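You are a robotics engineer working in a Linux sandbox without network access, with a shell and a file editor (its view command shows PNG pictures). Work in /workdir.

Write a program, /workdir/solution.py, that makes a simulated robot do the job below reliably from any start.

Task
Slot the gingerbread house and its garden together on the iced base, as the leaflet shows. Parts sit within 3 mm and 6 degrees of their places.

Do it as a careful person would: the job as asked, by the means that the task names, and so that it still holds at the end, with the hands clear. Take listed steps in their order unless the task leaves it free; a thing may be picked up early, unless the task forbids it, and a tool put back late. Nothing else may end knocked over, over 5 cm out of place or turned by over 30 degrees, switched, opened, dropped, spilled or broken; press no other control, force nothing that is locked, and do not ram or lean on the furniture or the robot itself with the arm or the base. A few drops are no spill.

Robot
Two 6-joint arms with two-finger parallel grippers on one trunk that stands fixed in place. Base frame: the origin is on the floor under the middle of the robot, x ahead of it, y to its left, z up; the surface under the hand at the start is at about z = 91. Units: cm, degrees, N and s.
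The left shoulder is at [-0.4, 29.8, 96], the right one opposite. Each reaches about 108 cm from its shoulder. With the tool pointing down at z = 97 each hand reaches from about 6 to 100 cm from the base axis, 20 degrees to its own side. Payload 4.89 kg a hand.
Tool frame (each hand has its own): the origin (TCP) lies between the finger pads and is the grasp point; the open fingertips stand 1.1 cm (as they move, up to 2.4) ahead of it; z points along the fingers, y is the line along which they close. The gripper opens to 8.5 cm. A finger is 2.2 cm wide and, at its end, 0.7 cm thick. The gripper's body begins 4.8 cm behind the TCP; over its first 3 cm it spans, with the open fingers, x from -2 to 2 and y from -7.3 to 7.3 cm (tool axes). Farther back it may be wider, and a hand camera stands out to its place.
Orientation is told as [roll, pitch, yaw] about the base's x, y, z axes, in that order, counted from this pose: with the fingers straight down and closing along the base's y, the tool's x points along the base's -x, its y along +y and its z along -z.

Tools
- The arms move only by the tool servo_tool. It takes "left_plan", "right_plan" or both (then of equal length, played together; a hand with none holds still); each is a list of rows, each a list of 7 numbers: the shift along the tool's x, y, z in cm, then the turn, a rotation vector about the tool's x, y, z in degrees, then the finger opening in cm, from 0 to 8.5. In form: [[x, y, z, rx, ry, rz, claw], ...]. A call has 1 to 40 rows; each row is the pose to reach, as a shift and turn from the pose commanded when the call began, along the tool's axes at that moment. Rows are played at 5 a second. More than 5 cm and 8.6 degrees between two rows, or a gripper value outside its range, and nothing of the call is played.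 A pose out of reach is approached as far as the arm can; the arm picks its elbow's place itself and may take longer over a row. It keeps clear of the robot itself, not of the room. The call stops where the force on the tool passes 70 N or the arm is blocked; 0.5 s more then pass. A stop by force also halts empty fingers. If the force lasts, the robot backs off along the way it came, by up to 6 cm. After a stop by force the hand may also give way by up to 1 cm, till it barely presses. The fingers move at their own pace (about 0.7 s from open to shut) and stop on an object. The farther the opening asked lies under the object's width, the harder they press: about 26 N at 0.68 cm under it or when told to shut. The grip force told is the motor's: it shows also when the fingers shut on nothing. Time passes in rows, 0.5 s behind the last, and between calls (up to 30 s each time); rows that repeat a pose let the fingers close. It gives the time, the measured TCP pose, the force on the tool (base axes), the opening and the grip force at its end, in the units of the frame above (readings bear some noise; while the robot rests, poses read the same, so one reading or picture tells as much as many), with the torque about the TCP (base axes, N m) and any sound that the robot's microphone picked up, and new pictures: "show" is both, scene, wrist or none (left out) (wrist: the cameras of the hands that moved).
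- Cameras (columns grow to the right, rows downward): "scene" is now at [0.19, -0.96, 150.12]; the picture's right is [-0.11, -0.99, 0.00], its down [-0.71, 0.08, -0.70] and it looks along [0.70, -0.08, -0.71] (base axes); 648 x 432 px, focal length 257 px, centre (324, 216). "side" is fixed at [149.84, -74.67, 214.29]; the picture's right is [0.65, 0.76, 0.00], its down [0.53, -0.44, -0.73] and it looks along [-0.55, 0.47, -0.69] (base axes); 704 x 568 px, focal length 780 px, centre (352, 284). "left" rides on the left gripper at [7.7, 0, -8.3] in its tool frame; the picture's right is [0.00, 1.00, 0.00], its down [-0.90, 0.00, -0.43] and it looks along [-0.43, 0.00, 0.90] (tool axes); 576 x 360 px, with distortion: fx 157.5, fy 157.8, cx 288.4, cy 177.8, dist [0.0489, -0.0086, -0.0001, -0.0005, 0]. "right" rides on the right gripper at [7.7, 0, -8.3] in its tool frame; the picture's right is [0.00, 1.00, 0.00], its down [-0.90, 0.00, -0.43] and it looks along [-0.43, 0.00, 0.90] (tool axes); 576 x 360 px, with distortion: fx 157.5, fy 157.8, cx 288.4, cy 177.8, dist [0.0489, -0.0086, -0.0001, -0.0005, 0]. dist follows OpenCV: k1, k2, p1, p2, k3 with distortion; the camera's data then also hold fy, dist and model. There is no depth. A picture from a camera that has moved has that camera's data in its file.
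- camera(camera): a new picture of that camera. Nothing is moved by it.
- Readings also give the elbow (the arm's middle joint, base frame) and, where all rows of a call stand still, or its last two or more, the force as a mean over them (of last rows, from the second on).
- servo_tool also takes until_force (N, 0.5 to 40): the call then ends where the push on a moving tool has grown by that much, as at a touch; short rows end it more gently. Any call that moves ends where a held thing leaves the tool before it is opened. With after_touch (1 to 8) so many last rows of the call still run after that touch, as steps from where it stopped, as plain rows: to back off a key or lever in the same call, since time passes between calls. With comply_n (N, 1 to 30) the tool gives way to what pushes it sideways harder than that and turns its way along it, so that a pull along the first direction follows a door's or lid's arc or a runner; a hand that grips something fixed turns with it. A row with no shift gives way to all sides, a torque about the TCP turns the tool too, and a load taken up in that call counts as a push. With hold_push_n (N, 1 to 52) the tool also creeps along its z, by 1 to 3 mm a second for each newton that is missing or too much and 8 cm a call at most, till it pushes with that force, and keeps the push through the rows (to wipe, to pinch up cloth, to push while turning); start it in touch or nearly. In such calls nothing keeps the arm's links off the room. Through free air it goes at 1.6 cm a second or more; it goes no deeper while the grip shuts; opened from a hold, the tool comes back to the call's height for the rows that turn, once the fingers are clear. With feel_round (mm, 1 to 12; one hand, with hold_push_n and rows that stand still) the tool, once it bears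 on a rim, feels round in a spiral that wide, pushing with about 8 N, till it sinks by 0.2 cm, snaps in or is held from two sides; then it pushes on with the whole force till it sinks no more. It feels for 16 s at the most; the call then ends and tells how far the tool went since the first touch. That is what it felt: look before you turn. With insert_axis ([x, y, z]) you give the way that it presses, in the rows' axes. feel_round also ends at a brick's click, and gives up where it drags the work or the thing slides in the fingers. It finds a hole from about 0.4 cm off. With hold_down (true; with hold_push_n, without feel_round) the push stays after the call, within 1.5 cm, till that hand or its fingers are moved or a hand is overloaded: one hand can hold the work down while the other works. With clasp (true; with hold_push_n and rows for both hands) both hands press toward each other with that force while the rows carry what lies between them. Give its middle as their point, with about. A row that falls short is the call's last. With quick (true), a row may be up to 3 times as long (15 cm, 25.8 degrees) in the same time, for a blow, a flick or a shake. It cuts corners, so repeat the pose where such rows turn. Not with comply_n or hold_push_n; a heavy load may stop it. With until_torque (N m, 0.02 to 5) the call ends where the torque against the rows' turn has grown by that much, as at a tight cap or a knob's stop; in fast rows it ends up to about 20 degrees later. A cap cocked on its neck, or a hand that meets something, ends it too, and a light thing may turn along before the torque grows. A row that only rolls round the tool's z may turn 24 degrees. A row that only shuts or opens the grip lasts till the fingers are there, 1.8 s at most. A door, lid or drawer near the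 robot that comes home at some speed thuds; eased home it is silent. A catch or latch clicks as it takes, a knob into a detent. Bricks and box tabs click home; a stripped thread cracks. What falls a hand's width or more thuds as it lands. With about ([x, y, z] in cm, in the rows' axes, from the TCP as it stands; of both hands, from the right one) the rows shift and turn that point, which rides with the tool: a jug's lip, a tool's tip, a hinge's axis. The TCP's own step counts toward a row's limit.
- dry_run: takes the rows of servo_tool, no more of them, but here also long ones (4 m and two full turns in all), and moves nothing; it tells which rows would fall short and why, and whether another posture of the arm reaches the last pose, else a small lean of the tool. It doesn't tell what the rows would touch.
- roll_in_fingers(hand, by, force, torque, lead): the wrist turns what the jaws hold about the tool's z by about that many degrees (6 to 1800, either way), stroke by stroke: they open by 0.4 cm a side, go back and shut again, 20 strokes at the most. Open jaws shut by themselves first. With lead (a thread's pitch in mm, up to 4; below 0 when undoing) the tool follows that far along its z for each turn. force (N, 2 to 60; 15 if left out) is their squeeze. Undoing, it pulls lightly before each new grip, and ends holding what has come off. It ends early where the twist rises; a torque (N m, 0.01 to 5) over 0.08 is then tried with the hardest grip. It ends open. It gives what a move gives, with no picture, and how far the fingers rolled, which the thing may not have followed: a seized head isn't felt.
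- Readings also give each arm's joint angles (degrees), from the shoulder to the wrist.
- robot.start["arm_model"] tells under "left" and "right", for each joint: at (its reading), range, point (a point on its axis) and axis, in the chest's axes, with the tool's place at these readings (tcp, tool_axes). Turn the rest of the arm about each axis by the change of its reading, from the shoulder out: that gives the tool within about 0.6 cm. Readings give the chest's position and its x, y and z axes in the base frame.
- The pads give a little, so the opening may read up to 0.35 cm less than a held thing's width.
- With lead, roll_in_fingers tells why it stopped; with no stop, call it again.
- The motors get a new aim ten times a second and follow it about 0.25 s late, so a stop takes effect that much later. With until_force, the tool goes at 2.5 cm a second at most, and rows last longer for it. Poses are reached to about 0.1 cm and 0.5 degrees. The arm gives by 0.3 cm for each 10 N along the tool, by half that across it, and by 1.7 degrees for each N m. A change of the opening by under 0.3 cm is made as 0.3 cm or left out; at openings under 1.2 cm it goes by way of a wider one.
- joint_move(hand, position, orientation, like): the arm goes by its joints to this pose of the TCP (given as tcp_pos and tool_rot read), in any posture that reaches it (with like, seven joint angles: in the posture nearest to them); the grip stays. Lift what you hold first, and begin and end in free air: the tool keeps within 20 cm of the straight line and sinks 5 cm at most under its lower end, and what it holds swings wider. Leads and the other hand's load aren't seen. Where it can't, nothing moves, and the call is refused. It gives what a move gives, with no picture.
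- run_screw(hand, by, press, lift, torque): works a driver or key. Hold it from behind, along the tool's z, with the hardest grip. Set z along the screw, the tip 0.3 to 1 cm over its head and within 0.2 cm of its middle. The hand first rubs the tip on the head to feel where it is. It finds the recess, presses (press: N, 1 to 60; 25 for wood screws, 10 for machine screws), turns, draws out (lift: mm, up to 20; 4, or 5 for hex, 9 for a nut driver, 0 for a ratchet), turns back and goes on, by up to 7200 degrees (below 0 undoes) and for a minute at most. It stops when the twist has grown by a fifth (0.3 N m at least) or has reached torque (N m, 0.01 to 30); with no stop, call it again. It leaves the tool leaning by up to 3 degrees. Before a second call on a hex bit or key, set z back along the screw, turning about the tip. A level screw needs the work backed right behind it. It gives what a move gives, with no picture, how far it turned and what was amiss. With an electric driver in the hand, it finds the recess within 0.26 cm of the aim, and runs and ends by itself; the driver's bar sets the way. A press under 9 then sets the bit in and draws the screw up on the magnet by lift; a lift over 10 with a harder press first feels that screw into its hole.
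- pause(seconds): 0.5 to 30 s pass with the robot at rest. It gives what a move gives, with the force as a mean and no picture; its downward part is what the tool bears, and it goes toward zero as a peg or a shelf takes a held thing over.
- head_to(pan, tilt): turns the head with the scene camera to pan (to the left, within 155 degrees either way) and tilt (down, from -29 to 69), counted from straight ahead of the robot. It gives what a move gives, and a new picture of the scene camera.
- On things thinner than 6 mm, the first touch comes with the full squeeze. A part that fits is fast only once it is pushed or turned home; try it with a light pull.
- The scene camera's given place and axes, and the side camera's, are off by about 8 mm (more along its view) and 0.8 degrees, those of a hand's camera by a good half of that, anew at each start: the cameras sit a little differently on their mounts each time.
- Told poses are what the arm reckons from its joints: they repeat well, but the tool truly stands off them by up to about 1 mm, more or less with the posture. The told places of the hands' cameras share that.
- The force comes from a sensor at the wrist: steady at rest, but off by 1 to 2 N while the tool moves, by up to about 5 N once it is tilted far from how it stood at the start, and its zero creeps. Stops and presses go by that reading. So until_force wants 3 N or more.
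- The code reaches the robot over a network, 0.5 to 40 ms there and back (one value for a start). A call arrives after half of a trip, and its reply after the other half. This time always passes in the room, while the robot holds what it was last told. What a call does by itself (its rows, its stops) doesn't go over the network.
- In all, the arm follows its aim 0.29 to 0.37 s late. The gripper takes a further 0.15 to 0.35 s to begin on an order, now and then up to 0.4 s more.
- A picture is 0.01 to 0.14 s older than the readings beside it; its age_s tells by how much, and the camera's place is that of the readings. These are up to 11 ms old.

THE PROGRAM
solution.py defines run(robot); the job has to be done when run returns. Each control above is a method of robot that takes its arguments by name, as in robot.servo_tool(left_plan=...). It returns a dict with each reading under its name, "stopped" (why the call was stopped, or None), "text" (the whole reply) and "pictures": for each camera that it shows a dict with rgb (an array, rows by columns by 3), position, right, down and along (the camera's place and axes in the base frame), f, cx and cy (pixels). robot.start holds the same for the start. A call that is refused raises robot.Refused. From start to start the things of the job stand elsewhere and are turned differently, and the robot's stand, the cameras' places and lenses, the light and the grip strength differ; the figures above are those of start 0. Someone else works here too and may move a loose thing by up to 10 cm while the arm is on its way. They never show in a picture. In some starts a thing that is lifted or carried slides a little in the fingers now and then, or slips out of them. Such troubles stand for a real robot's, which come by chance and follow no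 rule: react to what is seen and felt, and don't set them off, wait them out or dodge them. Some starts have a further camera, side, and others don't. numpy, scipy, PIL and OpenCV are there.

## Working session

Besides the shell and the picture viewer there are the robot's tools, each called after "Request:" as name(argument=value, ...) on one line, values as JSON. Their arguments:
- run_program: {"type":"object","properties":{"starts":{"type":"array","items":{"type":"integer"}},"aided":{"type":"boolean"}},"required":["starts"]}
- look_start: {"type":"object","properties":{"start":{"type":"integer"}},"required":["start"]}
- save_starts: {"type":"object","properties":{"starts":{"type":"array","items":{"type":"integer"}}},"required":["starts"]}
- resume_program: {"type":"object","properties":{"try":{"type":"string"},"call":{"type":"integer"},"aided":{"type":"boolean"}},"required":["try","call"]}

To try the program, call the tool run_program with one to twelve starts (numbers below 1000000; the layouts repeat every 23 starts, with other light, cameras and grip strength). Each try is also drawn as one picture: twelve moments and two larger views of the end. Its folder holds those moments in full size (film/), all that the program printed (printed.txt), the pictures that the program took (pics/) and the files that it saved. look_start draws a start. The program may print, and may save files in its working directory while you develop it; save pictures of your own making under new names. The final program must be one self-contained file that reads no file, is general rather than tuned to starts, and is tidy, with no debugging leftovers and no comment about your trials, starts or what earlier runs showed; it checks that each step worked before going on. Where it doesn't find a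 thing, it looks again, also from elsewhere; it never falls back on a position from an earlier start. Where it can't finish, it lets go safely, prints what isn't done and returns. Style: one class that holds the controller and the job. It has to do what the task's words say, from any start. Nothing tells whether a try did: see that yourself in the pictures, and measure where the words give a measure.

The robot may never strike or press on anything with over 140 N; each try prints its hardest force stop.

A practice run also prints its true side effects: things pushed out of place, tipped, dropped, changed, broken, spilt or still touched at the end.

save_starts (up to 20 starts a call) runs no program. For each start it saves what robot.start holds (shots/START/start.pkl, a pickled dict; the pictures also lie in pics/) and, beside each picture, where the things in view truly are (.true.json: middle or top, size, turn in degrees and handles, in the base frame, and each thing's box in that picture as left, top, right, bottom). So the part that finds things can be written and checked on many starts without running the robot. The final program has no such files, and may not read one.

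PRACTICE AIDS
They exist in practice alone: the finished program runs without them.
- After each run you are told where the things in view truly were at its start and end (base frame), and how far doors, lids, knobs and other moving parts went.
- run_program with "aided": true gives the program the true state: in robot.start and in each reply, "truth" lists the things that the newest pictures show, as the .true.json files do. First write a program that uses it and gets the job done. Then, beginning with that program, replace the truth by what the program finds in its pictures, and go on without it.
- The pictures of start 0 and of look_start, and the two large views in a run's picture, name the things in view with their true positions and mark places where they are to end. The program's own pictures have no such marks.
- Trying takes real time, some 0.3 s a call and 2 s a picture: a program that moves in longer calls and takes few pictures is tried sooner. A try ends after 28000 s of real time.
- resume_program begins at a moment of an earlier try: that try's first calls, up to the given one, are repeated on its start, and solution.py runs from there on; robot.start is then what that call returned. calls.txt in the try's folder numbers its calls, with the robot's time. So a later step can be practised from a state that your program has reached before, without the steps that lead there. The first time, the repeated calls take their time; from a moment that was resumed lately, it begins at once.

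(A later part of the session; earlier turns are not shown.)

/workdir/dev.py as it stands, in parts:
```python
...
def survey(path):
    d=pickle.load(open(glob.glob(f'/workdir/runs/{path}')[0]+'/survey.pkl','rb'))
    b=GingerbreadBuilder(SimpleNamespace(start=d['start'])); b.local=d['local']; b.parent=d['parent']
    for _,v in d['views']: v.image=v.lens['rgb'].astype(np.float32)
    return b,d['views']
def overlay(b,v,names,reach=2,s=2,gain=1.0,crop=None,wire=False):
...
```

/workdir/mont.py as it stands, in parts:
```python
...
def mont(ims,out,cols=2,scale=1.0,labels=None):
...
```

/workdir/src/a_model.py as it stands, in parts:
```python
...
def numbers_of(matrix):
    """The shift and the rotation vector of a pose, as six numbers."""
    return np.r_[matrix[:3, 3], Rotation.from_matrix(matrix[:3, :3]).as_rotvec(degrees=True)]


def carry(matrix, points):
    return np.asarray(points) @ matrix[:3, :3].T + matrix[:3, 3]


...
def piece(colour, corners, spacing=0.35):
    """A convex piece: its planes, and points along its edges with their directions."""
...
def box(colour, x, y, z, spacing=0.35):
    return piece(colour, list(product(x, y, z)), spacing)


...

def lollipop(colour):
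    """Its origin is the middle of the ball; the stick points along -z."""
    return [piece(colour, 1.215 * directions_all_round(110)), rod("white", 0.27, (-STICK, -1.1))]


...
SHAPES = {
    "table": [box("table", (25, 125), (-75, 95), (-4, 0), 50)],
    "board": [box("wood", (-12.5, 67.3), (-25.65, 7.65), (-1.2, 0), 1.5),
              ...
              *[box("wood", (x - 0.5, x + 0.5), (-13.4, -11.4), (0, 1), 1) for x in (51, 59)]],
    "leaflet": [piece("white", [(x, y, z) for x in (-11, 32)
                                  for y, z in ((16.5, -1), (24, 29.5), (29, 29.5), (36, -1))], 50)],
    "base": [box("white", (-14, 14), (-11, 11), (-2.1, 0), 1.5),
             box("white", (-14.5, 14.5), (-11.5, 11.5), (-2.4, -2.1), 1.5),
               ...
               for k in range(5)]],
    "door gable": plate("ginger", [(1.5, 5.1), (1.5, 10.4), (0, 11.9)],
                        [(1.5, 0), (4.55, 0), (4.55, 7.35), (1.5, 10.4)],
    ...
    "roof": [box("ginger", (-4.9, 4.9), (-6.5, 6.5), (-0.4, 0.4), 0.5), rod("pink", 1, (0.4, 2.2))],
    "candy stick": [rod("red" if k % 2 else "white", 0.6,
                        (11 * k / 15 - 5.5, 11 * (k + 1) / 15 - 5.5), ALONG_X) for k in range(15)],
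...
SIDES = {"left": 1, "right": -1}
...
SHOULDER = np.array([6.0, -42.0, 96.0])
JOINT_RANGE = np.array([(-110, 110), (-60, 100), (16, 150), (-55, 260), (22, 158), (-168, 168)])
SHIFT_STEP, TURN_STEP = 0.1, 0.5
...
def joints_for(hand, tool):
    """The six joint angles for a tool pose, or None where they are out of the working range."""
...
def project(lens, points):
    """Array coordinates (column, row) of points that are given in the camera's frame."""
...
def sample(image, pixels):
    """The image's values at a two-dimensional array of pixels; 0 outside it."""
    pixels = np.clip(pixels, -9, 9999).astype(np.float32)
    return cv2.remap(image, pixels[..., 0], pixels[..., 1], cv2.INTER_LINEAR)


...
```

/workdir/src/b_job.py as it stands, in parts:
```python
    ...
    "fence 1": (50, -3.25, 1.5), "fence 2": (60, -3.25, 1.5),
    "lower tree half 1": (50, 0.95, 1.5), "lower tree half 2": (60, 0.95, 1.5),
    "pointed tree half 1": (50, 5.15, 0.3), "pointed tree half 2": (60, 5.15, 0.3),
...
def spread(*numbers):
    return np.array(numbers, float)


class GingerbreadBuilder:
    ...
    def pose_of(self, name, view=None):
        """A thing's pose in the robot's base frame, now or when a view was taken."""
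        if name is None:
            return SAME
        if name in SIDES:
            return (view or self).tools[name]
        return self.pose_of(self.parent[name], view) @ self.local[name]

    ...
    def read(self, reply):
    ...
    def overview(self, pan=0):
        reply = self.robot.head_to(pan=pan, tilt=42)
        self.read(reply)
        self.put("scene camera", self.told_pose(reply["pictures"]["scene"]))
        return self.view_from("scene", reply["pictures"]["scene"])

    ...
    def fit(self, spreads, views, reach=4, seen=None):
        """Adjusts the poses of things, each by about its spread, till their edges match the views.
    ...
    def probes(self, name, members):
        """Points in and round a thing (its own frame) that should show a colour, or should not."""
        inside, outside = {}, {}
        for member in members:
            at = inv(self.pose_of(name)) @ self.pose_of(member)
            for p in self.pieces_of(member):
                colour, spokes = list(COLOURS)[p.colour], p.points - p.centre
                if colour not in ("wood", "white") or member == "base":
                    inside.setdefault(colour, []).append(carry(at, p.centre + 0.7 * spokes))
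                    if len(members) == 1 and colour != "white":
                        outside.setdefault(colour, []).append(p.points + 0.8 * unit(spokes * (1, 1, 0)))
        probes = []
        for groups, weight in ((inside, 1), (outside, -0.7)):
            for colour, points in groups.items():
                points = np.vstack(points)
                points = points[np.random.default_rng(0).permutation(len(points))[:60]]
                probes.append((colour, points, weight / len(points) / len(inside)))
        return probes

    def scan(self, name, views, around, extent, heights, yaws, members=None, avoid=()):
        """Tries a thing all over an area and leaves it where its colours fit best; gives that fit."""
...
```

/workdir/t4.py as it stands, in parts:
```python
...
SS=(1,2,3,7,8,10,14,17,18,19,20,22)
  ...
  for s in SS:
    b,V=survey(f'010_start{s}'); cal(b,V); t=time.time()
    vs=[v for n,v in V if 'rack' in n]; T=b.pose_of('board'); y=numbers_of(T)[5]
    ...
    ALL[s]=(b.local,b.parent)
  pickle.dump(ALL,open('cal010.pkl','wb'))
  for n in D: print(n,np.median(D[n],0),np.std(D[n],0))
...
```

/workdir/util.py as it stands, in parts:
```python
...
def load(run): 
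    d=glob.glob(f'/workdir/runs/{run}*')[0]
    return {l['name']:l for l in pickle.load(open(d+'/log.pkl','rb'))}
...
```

View /workdir/pics/a.png

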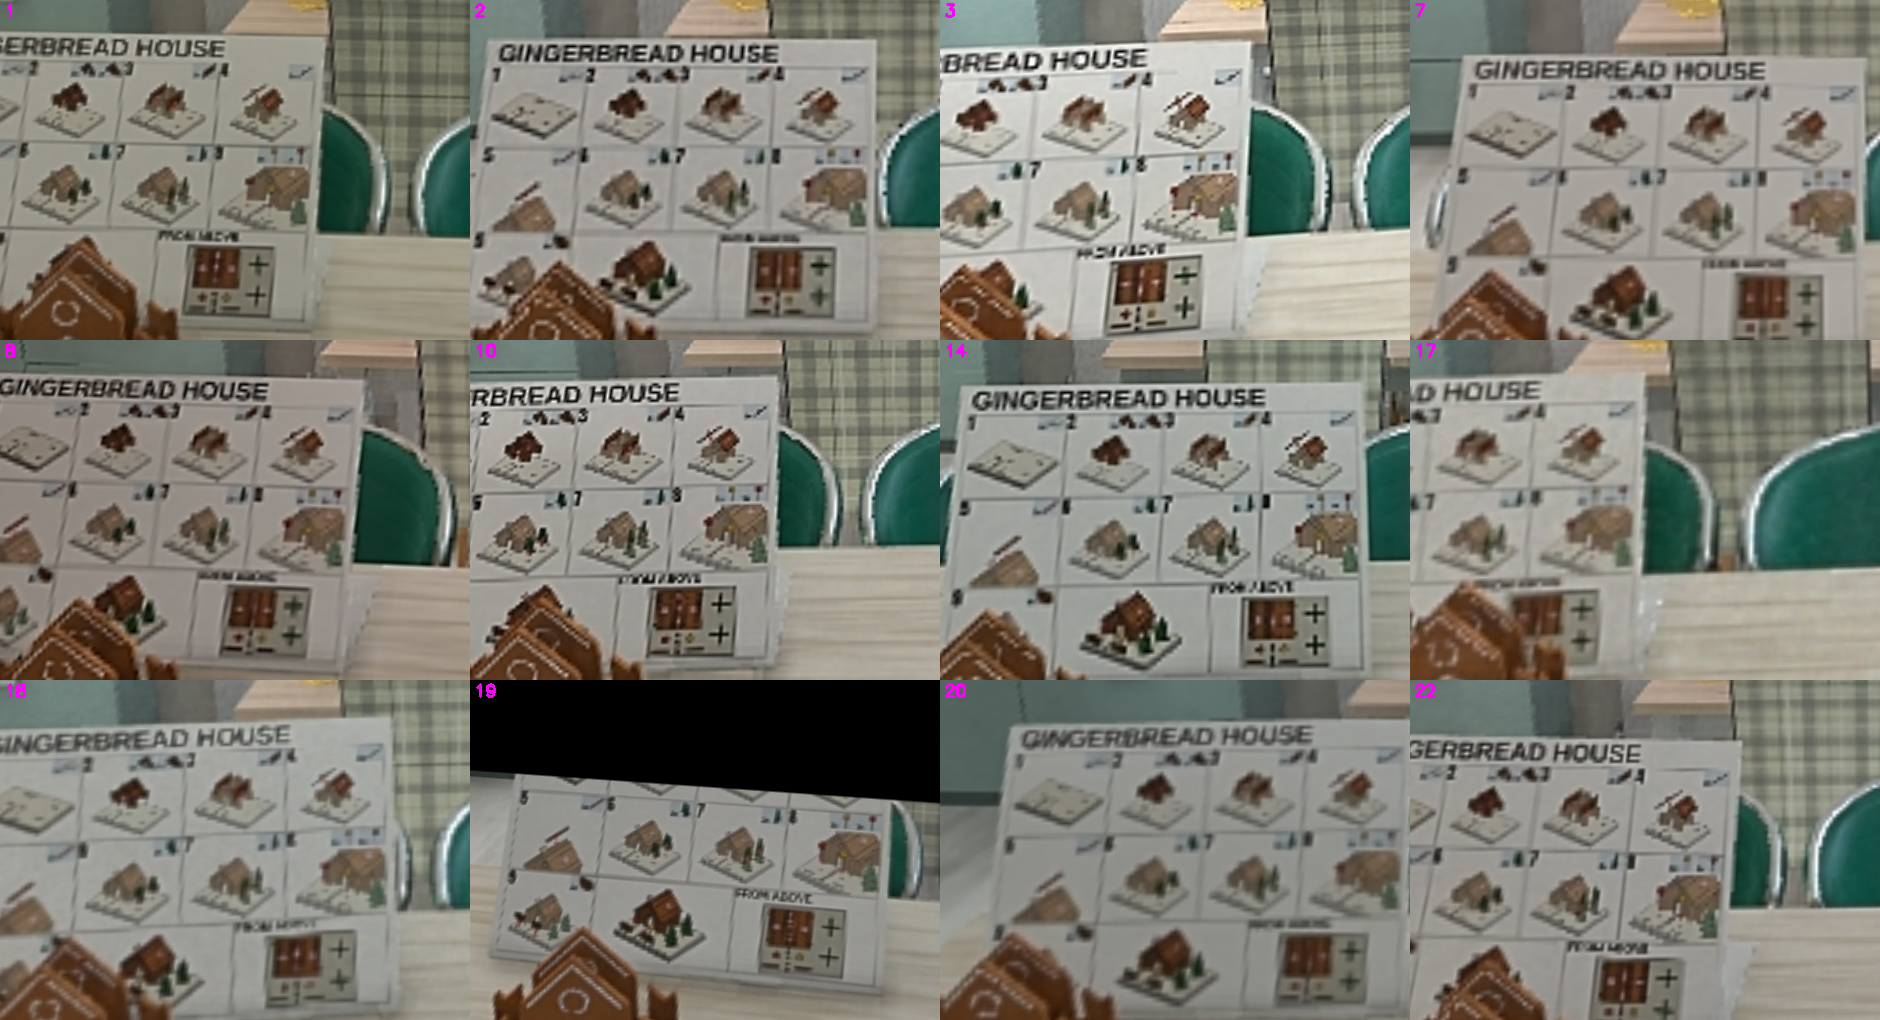

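View /workdir/pics/b.png

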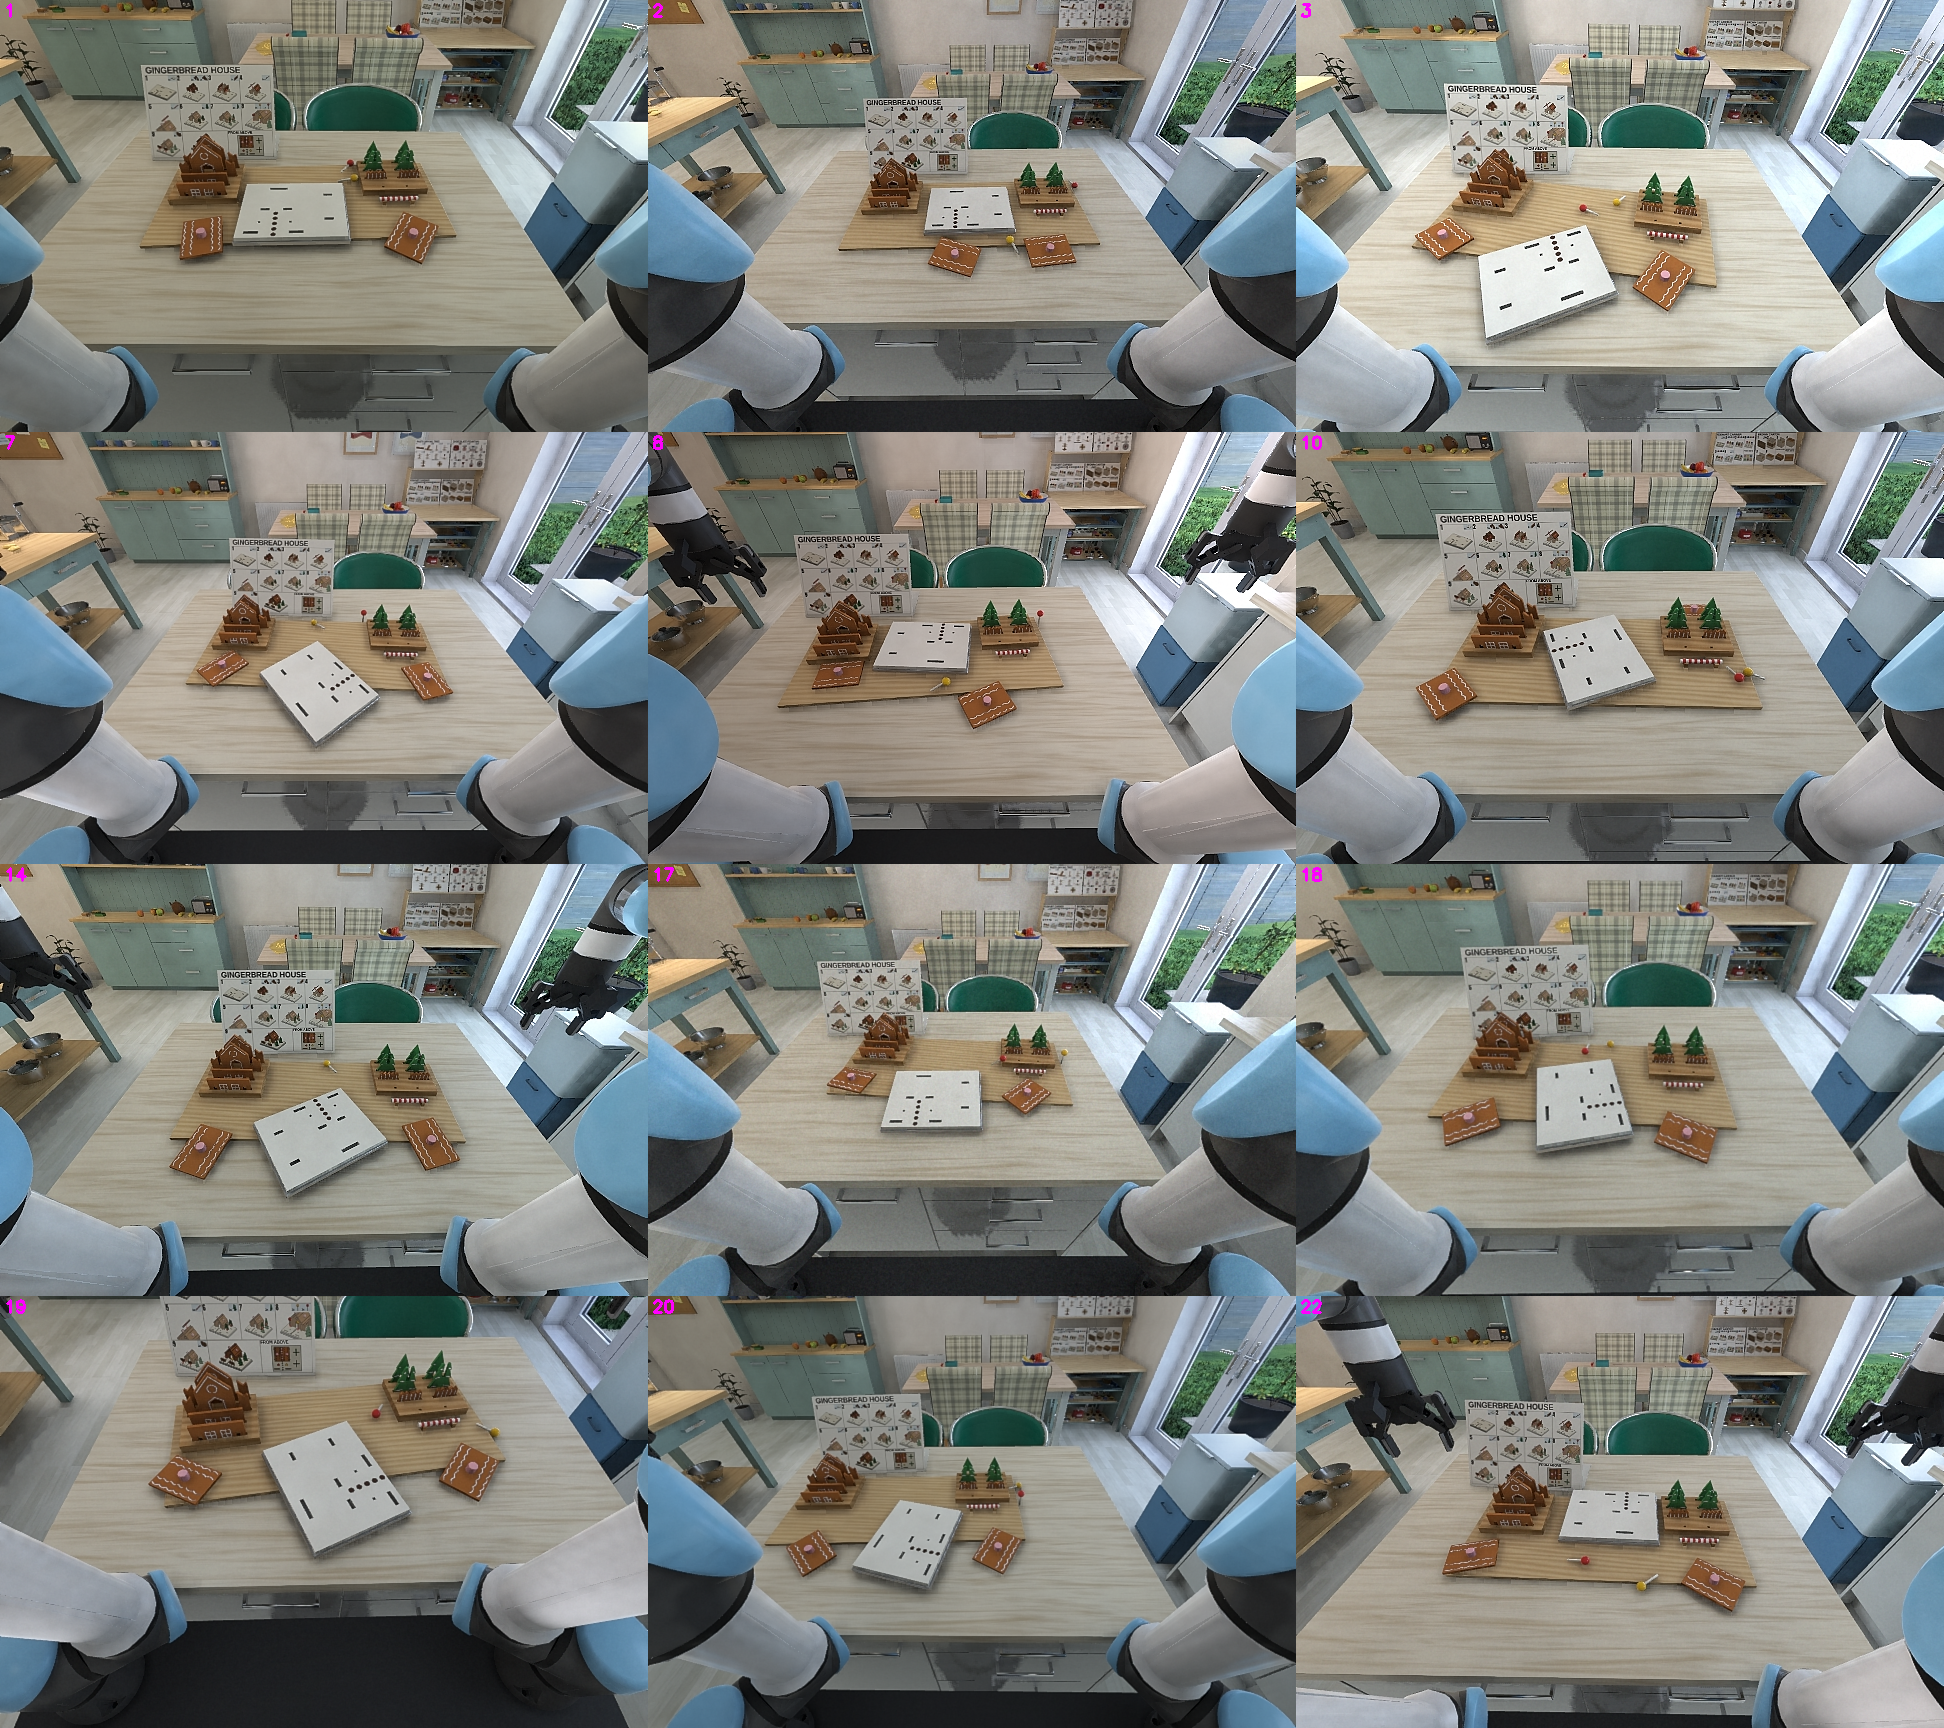

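```bash
cd /workdir && cat > t6.py <<'EOF'
from t4 import *
C=pickle.load(open('cal010.pkl','rb'))
ims=[]
for s in SS:
    b,V=survey(f'010_start{s}'); b.local,b.parent=C[s]
    v=V[0][1]
    q=b.fit({'scene camera':spread(1,1,1,1,1,1)},[v],7,seen=['base','door gable','wall 1','lower tree half 1','lower tree half 2','candy stick'])
    T=inv(b.pose_of(v.camera,v))
    xs=np.arange(130,5,-.25); ys=np.arange(80,-60,-.25)
    X=np.stack(np.broadcast_arrays(xs[:,None],ys[None],91.),-1)
    im=sample(v.image,project(v.lens,carry(T,X)))[:,:,::-1].astype(np.uint8).copy()
    # edge
    ex=np.arange(9,36,.25); X=np.stack(np.broadcast_arrays(ex[:,None],np.arange(-12,12.1,1.)[None],91.),-1)
    pr=np.log(np.median(sample(v.image,project(v.lens,carry(T,X))),axis=1)+4)
    w=pr[:,0]-pr[:,2]; l=pr[:,1]
    g=(l[4:]-l[:-4]); gw=(w[4:]-w[:-4])
    print(s,'%.2f'%q,[(float(ex[i+2]),round(float(g[i]),2),round(float(gw[i]),2)) for i in range(1,len(g)-1) if g[i]>=g[i-1] and g[i]>g[i+1] and g[i]>0.07], numbers_of(b.pose_of('board'))[[0,1,5]])
    for x in range(10,130,10): cv2.line(im,(0,int((130-x)*4)),(12,int((130-x)*4)),(0,0,255),1); cv2.putText(im,str(x),(14,int((130-x)*4)+4),0,.4,(0,0,255))
    for y in range(-50,80,10): cv2.putText(im,str(y),(int((80-y)*4)-6,495),0,.35,(0,0,255))
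    ims.append(im)
mont(ims,'pics/a.png',4,.85,[str(s) for s in SS])
EOF
python3 t6.py
```

```text
1 0.79 [(14.75, 3.22, 0.02), (18.5, 0.41, 0.02), (23.75, 0.12, -0.0), (27.5, 0.26, 0.17), (28.0, 0.26, 0.08), (29.25, 0.55, -0.05), (31.25, 0.07, -0.04), (33.0, 0.14, -0.09)] [ 80.38  33.99 -86.73]
2 0.64 [(13.5, 0.58, 0.1), (14.25, 1.27, 0.03), (15.0, 0.78, -0.02), (27.5, 0.23, 0.15), (28.0, 0.24, 0.09), (29.25, 0.61, -0.05), (29.75, 0.64, -0.05), (31.25, 0.08, -0.03), (33.0, 0.12, -0.07)] [ 78.    29.18 -89.01]
3 0.85 [(13.75, 3.65, -0.04), (22.75, 0.26, 0.14), (23.25, 0.26, 0.13), (24.25, 0.55, -0.05), (24.75, 0.57, -0.03), (28.0, 0.13, -0.08), (30.75, 0.08, -0.04)] [ 78.18  38.48 -98.53]
7 0.83 [(13.5, 1.26, 0.06), (14.0, 1.23, 0.05), (19.75, 0.07, 0.0), (20.25, 0.12, 0.02), (22.75, 0.21, 0.14), (23.25, 0.21, 0.11), (24.25, 0.56, -0.05), (26.0, 0.08, -0.03), (27.5, 0.09, -0.06), (28.0, 0.11, -0.08)] [ 76.31  29.58 -92.13]
8 0.64 [(13.25, 0.85, 0.01), (14.0, 1.07, 0.05), (17.25, 0.15, 0.0), (18.0, 0.2, 0.16), (18.5, 0.24, 0.15), (19.25, 0.66, -0.07), (23.25, 0.09, -0.06), (25.75, 0.1, -0.03)] [ 68.71  43.22 -85.22]
10 0.84 [(13.5, 3.34, -0.03), (20.0, 0.11, -0.02), (22.5, 0.21, 0.12), (23.25, 0.25, 0.13), (24.25, 0.64, -0.05), (28.0, 0.12, -0.08), (30.75, 0.08, -0.03)] [ 71.62  33.11 -91.54]
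14 0.26 [(12.5, 0.84, 0.07), (13.0, 0.82, 0.05), (17.5, 0.24, 0.17), (18.25, 0.57, -0.04), (20.25, 0.09, -0.06), (22.25, 0.1, -0.07), (24.5, 0.08, -0.05), (29.75, 0.19, 0.01), (33.0, 0.25, -0.09), (33.5, 0.25, -0.0)] [ 68.82  26.35 -91.28]
17 0.80 [(13.5, 0.76, 0.11), (14.0, 0.72, 0.1), (15.0, 0.49, -0.03), (19.0, 0.12, 0.01), (25.0, 0.1, 0.0), (27.5, 0.25, 0.13), (29.25, 0.51, -0.05), (33.0, 0.1, -0.06)] [ 83.6   33.26 -94.02]
18 0.82 [(13.5, 3.43, -0.05), (22.75, 0.21, 0.16), (23.25, 0.24, 0.12), (24.25, 0.57, -0.06), (28.0, 0.12, -0.08)] [ 77.47  37.57 -93.25]
19 0.83 [(13.0, 0.71, 0.08), (13.5, 0.75, 0.06), (15.25, 0.1, 0.03), (18.0, 0.3, 0.17), (19.25, 0.56, -0.05), (21.0, 0.08, -0.04), (22.75, 0.1, -0.07), (30.75, 0.25, -0.18)] [ 64.94  24.87 -81.37]
20 0.81 [(13.5, 1.19, 0.08), (14.0, 1.2, 0.07), (21.25, 0.1, 0.01), (22.75, 0.2, 0.14), (23.25, 0.19, 0.12), (24.5, 0.62, -0.04), (28.25, 0.08, -0.04)] [ 76.89  53.14 -88.47]
22 0.67 [(11.25, 2.12, -0.1), (12.0, 2.12, -0.09), (14.0, 0.89, 0.05), (18.5, 0.21, 0.15), (19.25, 0.57, -0.03), (23.0, 0.12, -0.08), (25.5, 0.09, -0.05), (34.5, 0.07, -0.04)] [ 68.2   32.59 -91.67]
```

View /workdir/pics/a.png

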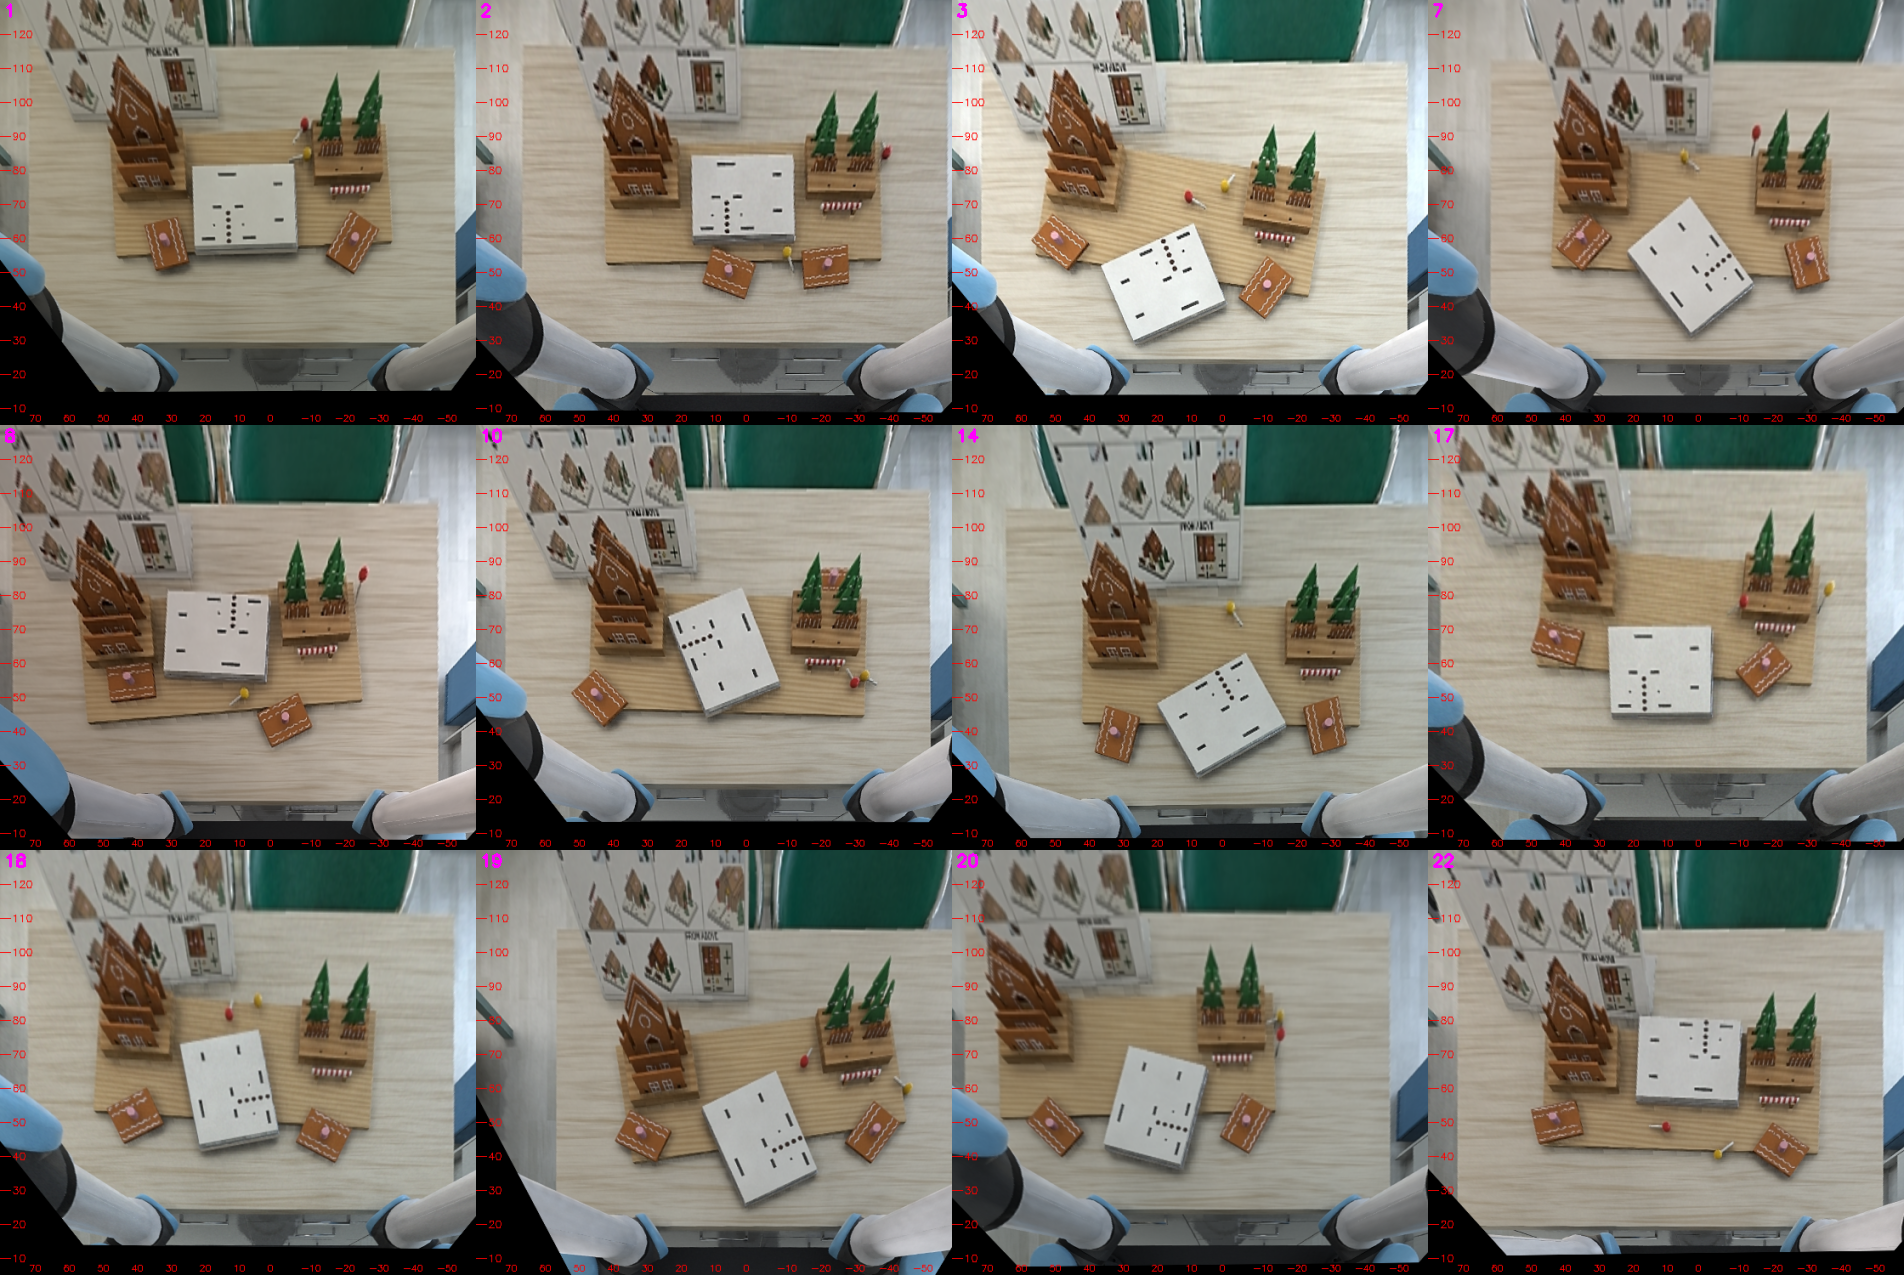

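```bash
cd /workdir && head -c 1500 runs/010_start22/calls.txt; cat runs/010_start22/printed.txt; python3 - <<'EOF'
from t4 import *
for s in (8,14,19,22,7,20):
    b,V=survey(f'010_start{s}'); v=V[0][1]
    J={h:joints_for(h,v.tools[h]) for h in SIDES}
    print(s,'start',b.joints, '\n   ',{h:v.tools[h][:3,3] for h in SIDES},J)
    print('   q1s',[ (n[0],round(float(joints_for(n.split()[0],w.tools[n.split()[0]])[0]))) for n,w in V[1:] if joints_for(n.split()[0],w.tools[n.split()[0]]) is not None])
EOF
```

```text
1 6.3 s servo_tool
2 9.2 s servo_tool
3 10.2 s head_to
4 16.5 s servo_tool
5 17.6 s servo_tool
6 21.8 s servo_tool
7 23.0 s servo_tool
8 29.0 s servo_tool
9 30.1 s servo_tool
10 34.3 s servo_tool
11 35.4 s servo_tool
12 41.9 s servo_tool
13 46.2 s servo_tool
14 47.4 s servo_tool
15 50.6 s servo_tool
16 51.7 s servo_tool
17 56.1 s servo_tool
18 57.2 s servo_tool
19 61.2 s servo_tool
20 62.4 s servo_tool
21 67.4 s servo_tool
22 75.7 s servo_tool
23 76.8 s servo_tool
24 80.0 s servo_tool
25 81.2 s servo_tool
26 86.6 s servo_tool
27 87.7 s servo_tool
28 90.5 s servo_tool
29 91.7 s servo_tool
30 98.6 s servo_tool
31 103.3 s servo_tool
32 104.5 s servo_tool
33 109.9 s servo_tool
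34 111.0 s servo_tool
35 114.3 s servo_tool
36 115.4 s servo_tool
37 119.5 s servo_tool
38 120.6 s servo_tool
39 125.9 s servo_tool
board 0.5171548 [ 70.   32.8  92.2  -0.   -0.  -95.5] 0.556441935
base 0.6253288 [62.8  3.  94.6  0.   0.  84. ] 0.7799576909999999
17
8 start {'left': array([ 0.7, -8.4, 91.3, 82.9, 90. ,  0.7]), 'right': array([20.4, -2. , 83.3, 81.5, 90.1, 20.4])} 
    {'left': array([ 47.45,  49.25, 123.38]), 'right': array([ 48.17, -49.79, 124.87])} {'left': array([-28.69, -11.06,  86.5 ,  75.57,  89.66, -12.49]), 'right': array([-28.99,  -9.44,  82.94,  73.61,  89.47,  -9.39])}
   q1s [('l', 11), ('l', 9), ('l', -9), ('l', 5), ('l', 31), ('l', 18), ('l', -24), ('l', 3), ('r', 30), ('r', 42), ('r', 43), ('r', 22), ('r', 25), ('r', 38), ('r', 35), ('r', 9)]
14 start {'left': array([31.9, -1. , 72.6, 71.5, 90. , 31.9]), 'right': array([-8.3, -2.3, 87.6, 85.4, 90. , -8.2])} 
    {'left': array([ 47.41,  49.32, 127.06]), 'right': array([ 50.1 , -51.14, 122.08])} {'left': array([-29.04,  -9.61,  79.68,  70.07,  89.29,  -7.74]), 'right': array([-29.31,  -7.55,  85.64,  78.46,  89.48, -15.61])}
   q1s [('l', 29), ('l', 42), ('l', 9), ('l', 21), ('l', 52), ('l', 39), ('l', -6), ('l', 12), ('r', 36), ('r', 48), ('r', 45), ('r', 26), ('r', 25), ('r', 42), ('r', 25), ('r', -3)]
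19 start {'left': array([34.7,  0.9, 76.8, 77.7, 90. , 34.7]), 'right': array([-23.6,  -7.1,  80.7,  73.6,  90. , -23.6])} 
    {'left': array([ 47.81,  49.83, 126.1 ]), 'right': array([ 48.63, -50.35, 125.64])} {'left': array([-29.13,  -9.15,  80.72,  71.33,  89.73,  -7.53]), 'right': array([-29.28,  -8.37,  80.89,  72.67,  89.6 , -23.68])}
   q1s [('l', 33), ('l', 49), ('l', 13), ('l', 25), ('l', 55), ('l', 43), ('l', 2), ('l', 16), ('r', 27), ('r', 36), ('r', 41), ('r', 22), ('r', 19), ('r', 36), ('r', 16), ('r', -7)]
22 start {'left': array([ 24.7, -10.1,  81.4,  71.4,  90. ,  24.7]), 'right': array([ 2. , -6.5, 84.9, 78.4, 90. ,  2. ])} 
    {'left': array([ 46.38,  37.43, 126.69]), 'right': array([ 47.7 , -49.33, 124.89])} {'left': array([-13.05, -11.59,  81.78,  70.1 ,  89.6 ,   0.95]), 'right': array([-28.6 , -10.03,  83.34,  73.24,  89.71, -12.  ])}
   q1s [('l', 21), ('l', 23), ('l', 4), ('l', 14), ('l', 41), ('l', 29), ('l', -10), ('l', 11), ('r', 25), ('r', 30), ('r', 37), ('r', 19), ('r', 19), ('r', 31), ('r', 27), ('r', 0)]
7 start {'left': array([22.1, -0.6, 86.6, 86.1, 90. , 22.1]), 'right': array([ 8.3, -1.3, 87.1, 85.8, 90. ,  8.4])} 
    {'left': array([ 38.95,  64.04, 126.95]), 'right': array([ 38.97, -63.94, 126.99])} {'left': array([-53.43, -12.54,  82.02,  69.12,  90.16, -23.43]), 'right': array([-53.6 , -12.81,  82.23,  69.3 ,  89.72, -23.5 ])}
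   q1s [('l', 27), ('l', 33), ('l', 7), ('l', 19), ('l', 49), ('l', 37), ('l', -4), ('l', 13), ('r', 34), ('r', 38), ('r', 42), ('r', 25), ('r', 24), ('r', 39), ('r', 22), ('r', -3)]
20 start {'left': array([ -4.4, -12.3,  90.8,  78.5,  90. ,  -4.4]), 'right': array([19.4, -2.9, 83.2, 80.4, 90. , 19.3])} 
    {'left': array([ 38.96,  63.97, 126.99]), 'right': array([ 38.98, -64.01, 127.08])} {'left': array([-53.6 , -12.87,  82.31,  69.45,  89.78, -23.5 ]), 'right': array([-53.48, -12.59,  81.9 ,  69.09,  89.99, -23.48])}
   q1s [('l', 11), ('l', 7), ('l', -16), ('l', 6), ('l', 36), ('l', 19), ('l', -29), ('l', -7), ('r', 36), ('r', 47), ('r', 48), ('r', 30), ('r', 35), ('r', 46), ('r', 39), ('r', 12)]
```

```bash
cd /workdir
python3 - <<'EOF'
import re
s=open('src/a_model.py').read()
s=s.replace('''    "table": [box("table", (25, 125), (-75, 95), (-4, 0), 50)],''','''    "table": [box("table", (19, 125), (-75, 95), (-4, 0), 50)],''')
s=s.replace('''    "leaflet": [piece("white", [(x, y, z) for x in (-11, 32)
                                  for y, z in ((16.5, -1), (24, 29.5), (29, 29.5), (36, -1))], 50)],
''','''    "leaflet": [leaning("white", (-21, 21), (0, 30)), leaning("hole", (-19.7, 10.3), (27.8, 29.4)),
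                *[leaning("ginger", (x - 2, x + 2), (z - 1.5, z + 1.5))
                  for x, z in ((-5, 23), (5.5, 23), (16, 23), (-4, 5.5), (7, 4.5))]],
''')
s=s.replace('''def lollipop(colour):''','''def leaning(colour, across, heights):
    """A patch of the leaflet, which leans back."""
    return piece(colour, [(x, z / 4 + y, z) for x, y, z in product(across, (0, 0.5), heights)], 2)


def lollipop(colour):''')
s=s.replace('JOINT_RANGE = np.array([(-110, 110),','JOINT_RANGE = np.array([(-24.5, 110),')
open('src/a_model.py','w').write(s)
s=open('src/b_job.py').read()
s=s.replace('''if colour not in ("wood", "white") or member == "base":''','''if colour not in ("wood", "white") or member in ("base", "leaflet"):''')
s=s.replace('''if len(members) == 1 and colour != "white":''','''if len(members) == 1 and colour != "white" and name != "leaflet":''')
open('src/b_job.py','w').write(s)
EOF
cat > t6.py <<'EOF'
from t4 import *
C=pickle.load(open('cal010.pkl','rb'))
ims=[]
for s in SS:
    b,V=survey(f'010_start{s}'); b.local,b.parent=C[s]
    v=V[0][1]; t=time.time()
    sc=b.scan('leaflet',[v],(90,34),(16,30),[91],np.arange(-100,-79,4))
    print(s,'%.2f'%sc,numbers_of(b.pose_of('leaflet'))[[0,1,5]],'%.1f'%(time.time()-t))
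    ims.append(overlay(b,v,['leaflet'],s=3,crop=170,wire=True))
mont(ims,'pics/a.png',4,.85,[str(s) for s in SS])
EOF
python3 t6.py
```

```text
1 0.46 [ 92.4  37.2 -92. ] 0.1
2 0.47 [ 88.8  26.4 -88. ] 0.1
3 0.51 [ 87.2  35.6 -92. ] 0.1
7 0.42 [  82.    23.6 -100. ] 0.1
8 0.52 [ 81.2  40.8 -88. ] 0.1
10 0.49 [ 82.   33.6 -88. ] 0.1
14 0.48 [ 78.4  12.4 -92. ] 0.1
17 0.49 [ 94.  36. -92.] 0.1
18 0.44 [ 85.2  36.8 -92. ] 0.1
19 0.29 [ 74.   26.8 -96. ] 0.1
20 0.39 [ 86.4  52.4 -96. ] 0.1
22 0.48 [ 74.4  30.8 -96. ] 0.1
```

View /workdir/pics/a.png

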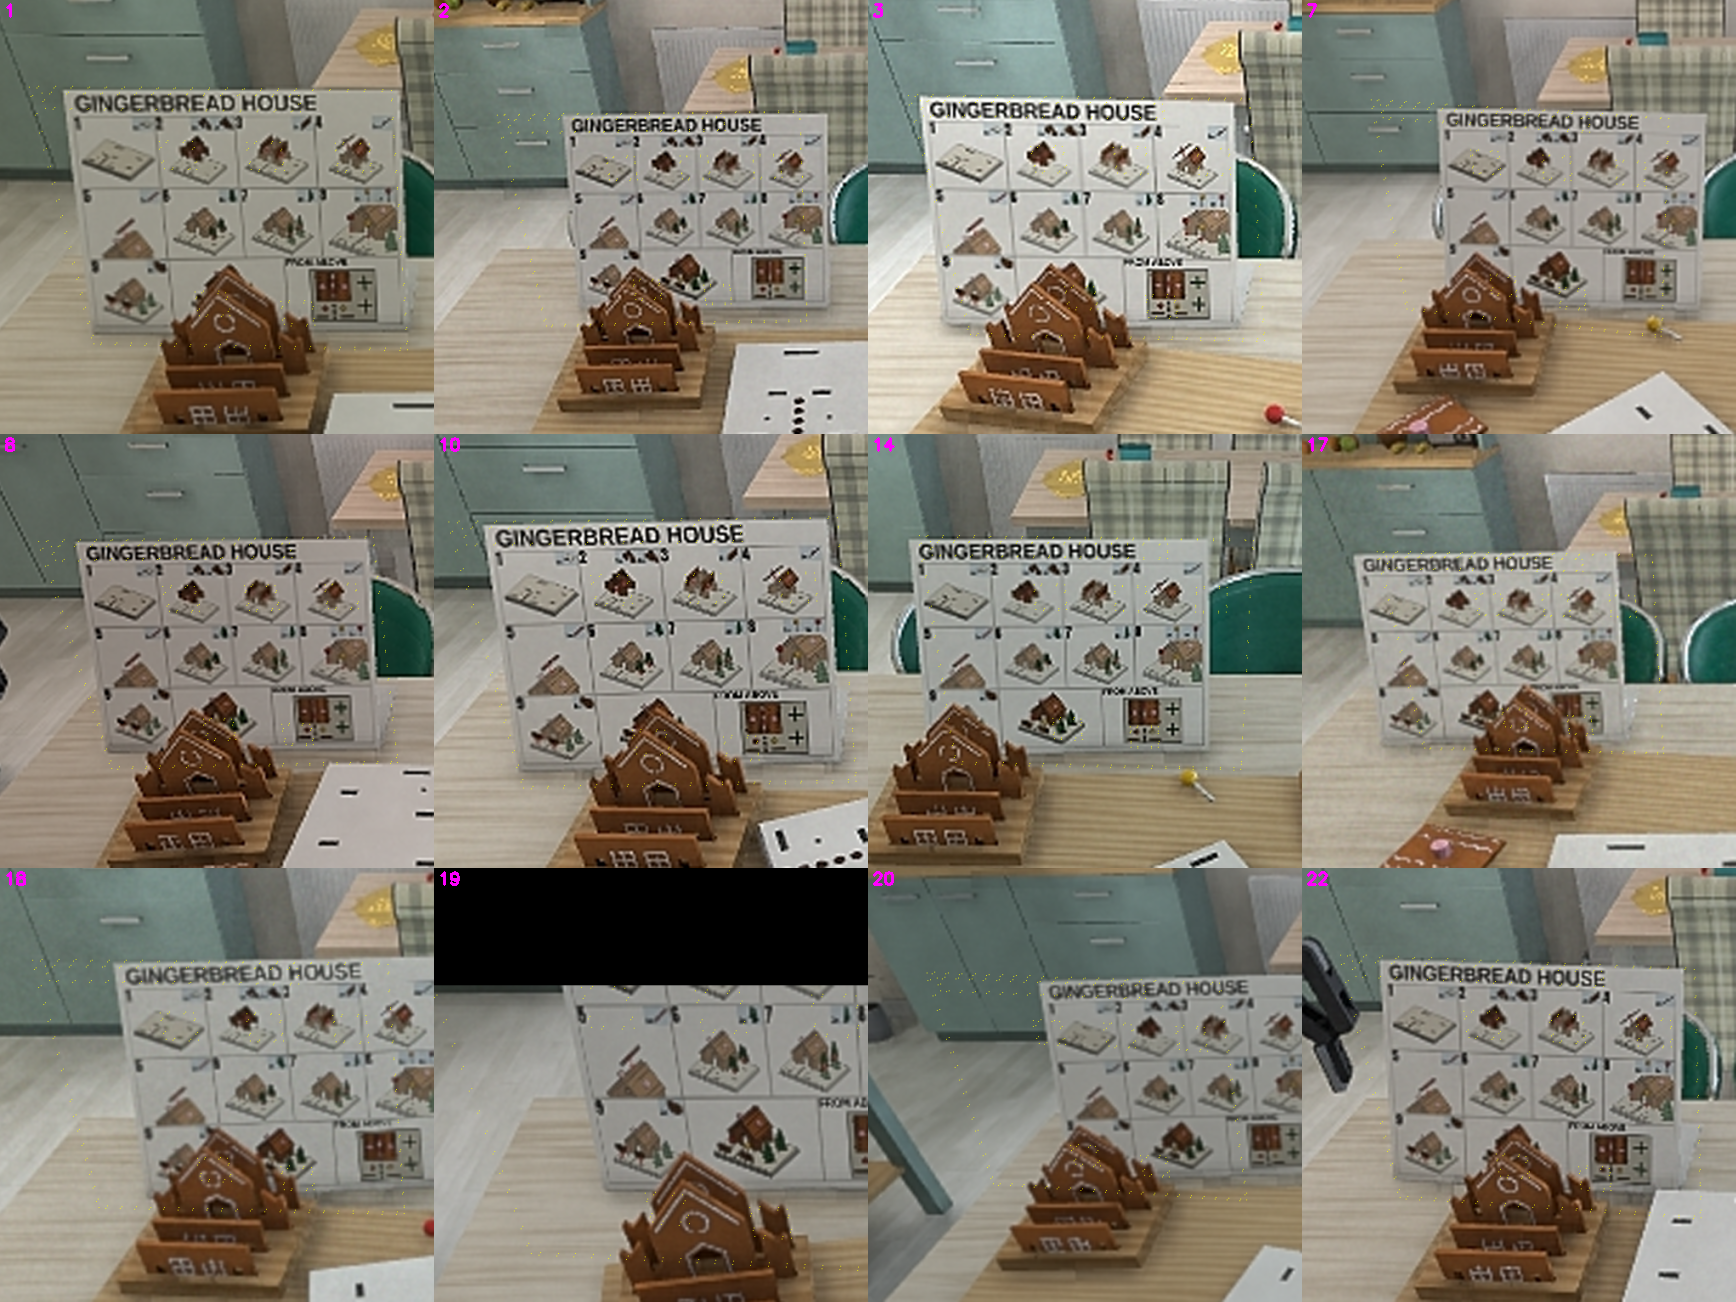

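```bash
cd /workdir && cat > t6.py <<'EOF'
from t4 import *
C=pickle.load(open('cal010.pkl','rb'))
ims=[]
for s,P in ((10,[(140,81),(274,82),(278,178),(153,178)]),(2,[(216,99),(319,99),(319,171),(224,171)])):
    b,V=survey(f'010_start{s}'); b.local,b.parent=C[s]
    v=V[0][1]
    b.fit({'scene camera':spread(1,1,1,1,1,1)},[v],7,seen=['base','door gable','wall 1','lower tree half 1','lower tree half 2','candy stick'])
    T=b.pose_of(v.camera,v); L=v.lens
    rays=[T[:3,:3]@np.array([(u-L['cx'])/L['f'],(w-L['cy'])/L['f'],1]) for u,w in P]
    e=T[:3,3]
    br,bl=[e+r*(91.3-e[2])/r[2] for r in rays[2:]]; W=norm(br-bl)
    k=W/norm(rays[0]/rays[0][2]-rays[1]/rays[1][2]); tl,tr=[e-k*r/r[2] for r in rays[:2]]
    print(br,bl,W,tl,tr)
    u=np.linspace(-.05,1.05,660); w=np.linspace(1.05,-.05,480)
    X=bl+u[None,:,None]*(br-bl)+w[:,None,None]*((tl+tr-bl-br)/2)
    ims.append(sample(v.image,project(v.lens,carry(inv(T),X)))[:,:,::-1].astype(np.uint8))
mont(ims,'pics/a.png',2,1)
EOF
python3 t6.py
```

```text
[84.48 15.3  91.3 ] [84.71 57.14 91.3 ] 41.83622793632766 [ 99.04  57.03 117.82] [ 97.69  15.22 117.82]
[96.2   2.61 91.3 ] [96.96 43.96 91.3 ] 41.35533225038315 [108.78  43.49 117.45] [107.46   2.16 117.45]
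```

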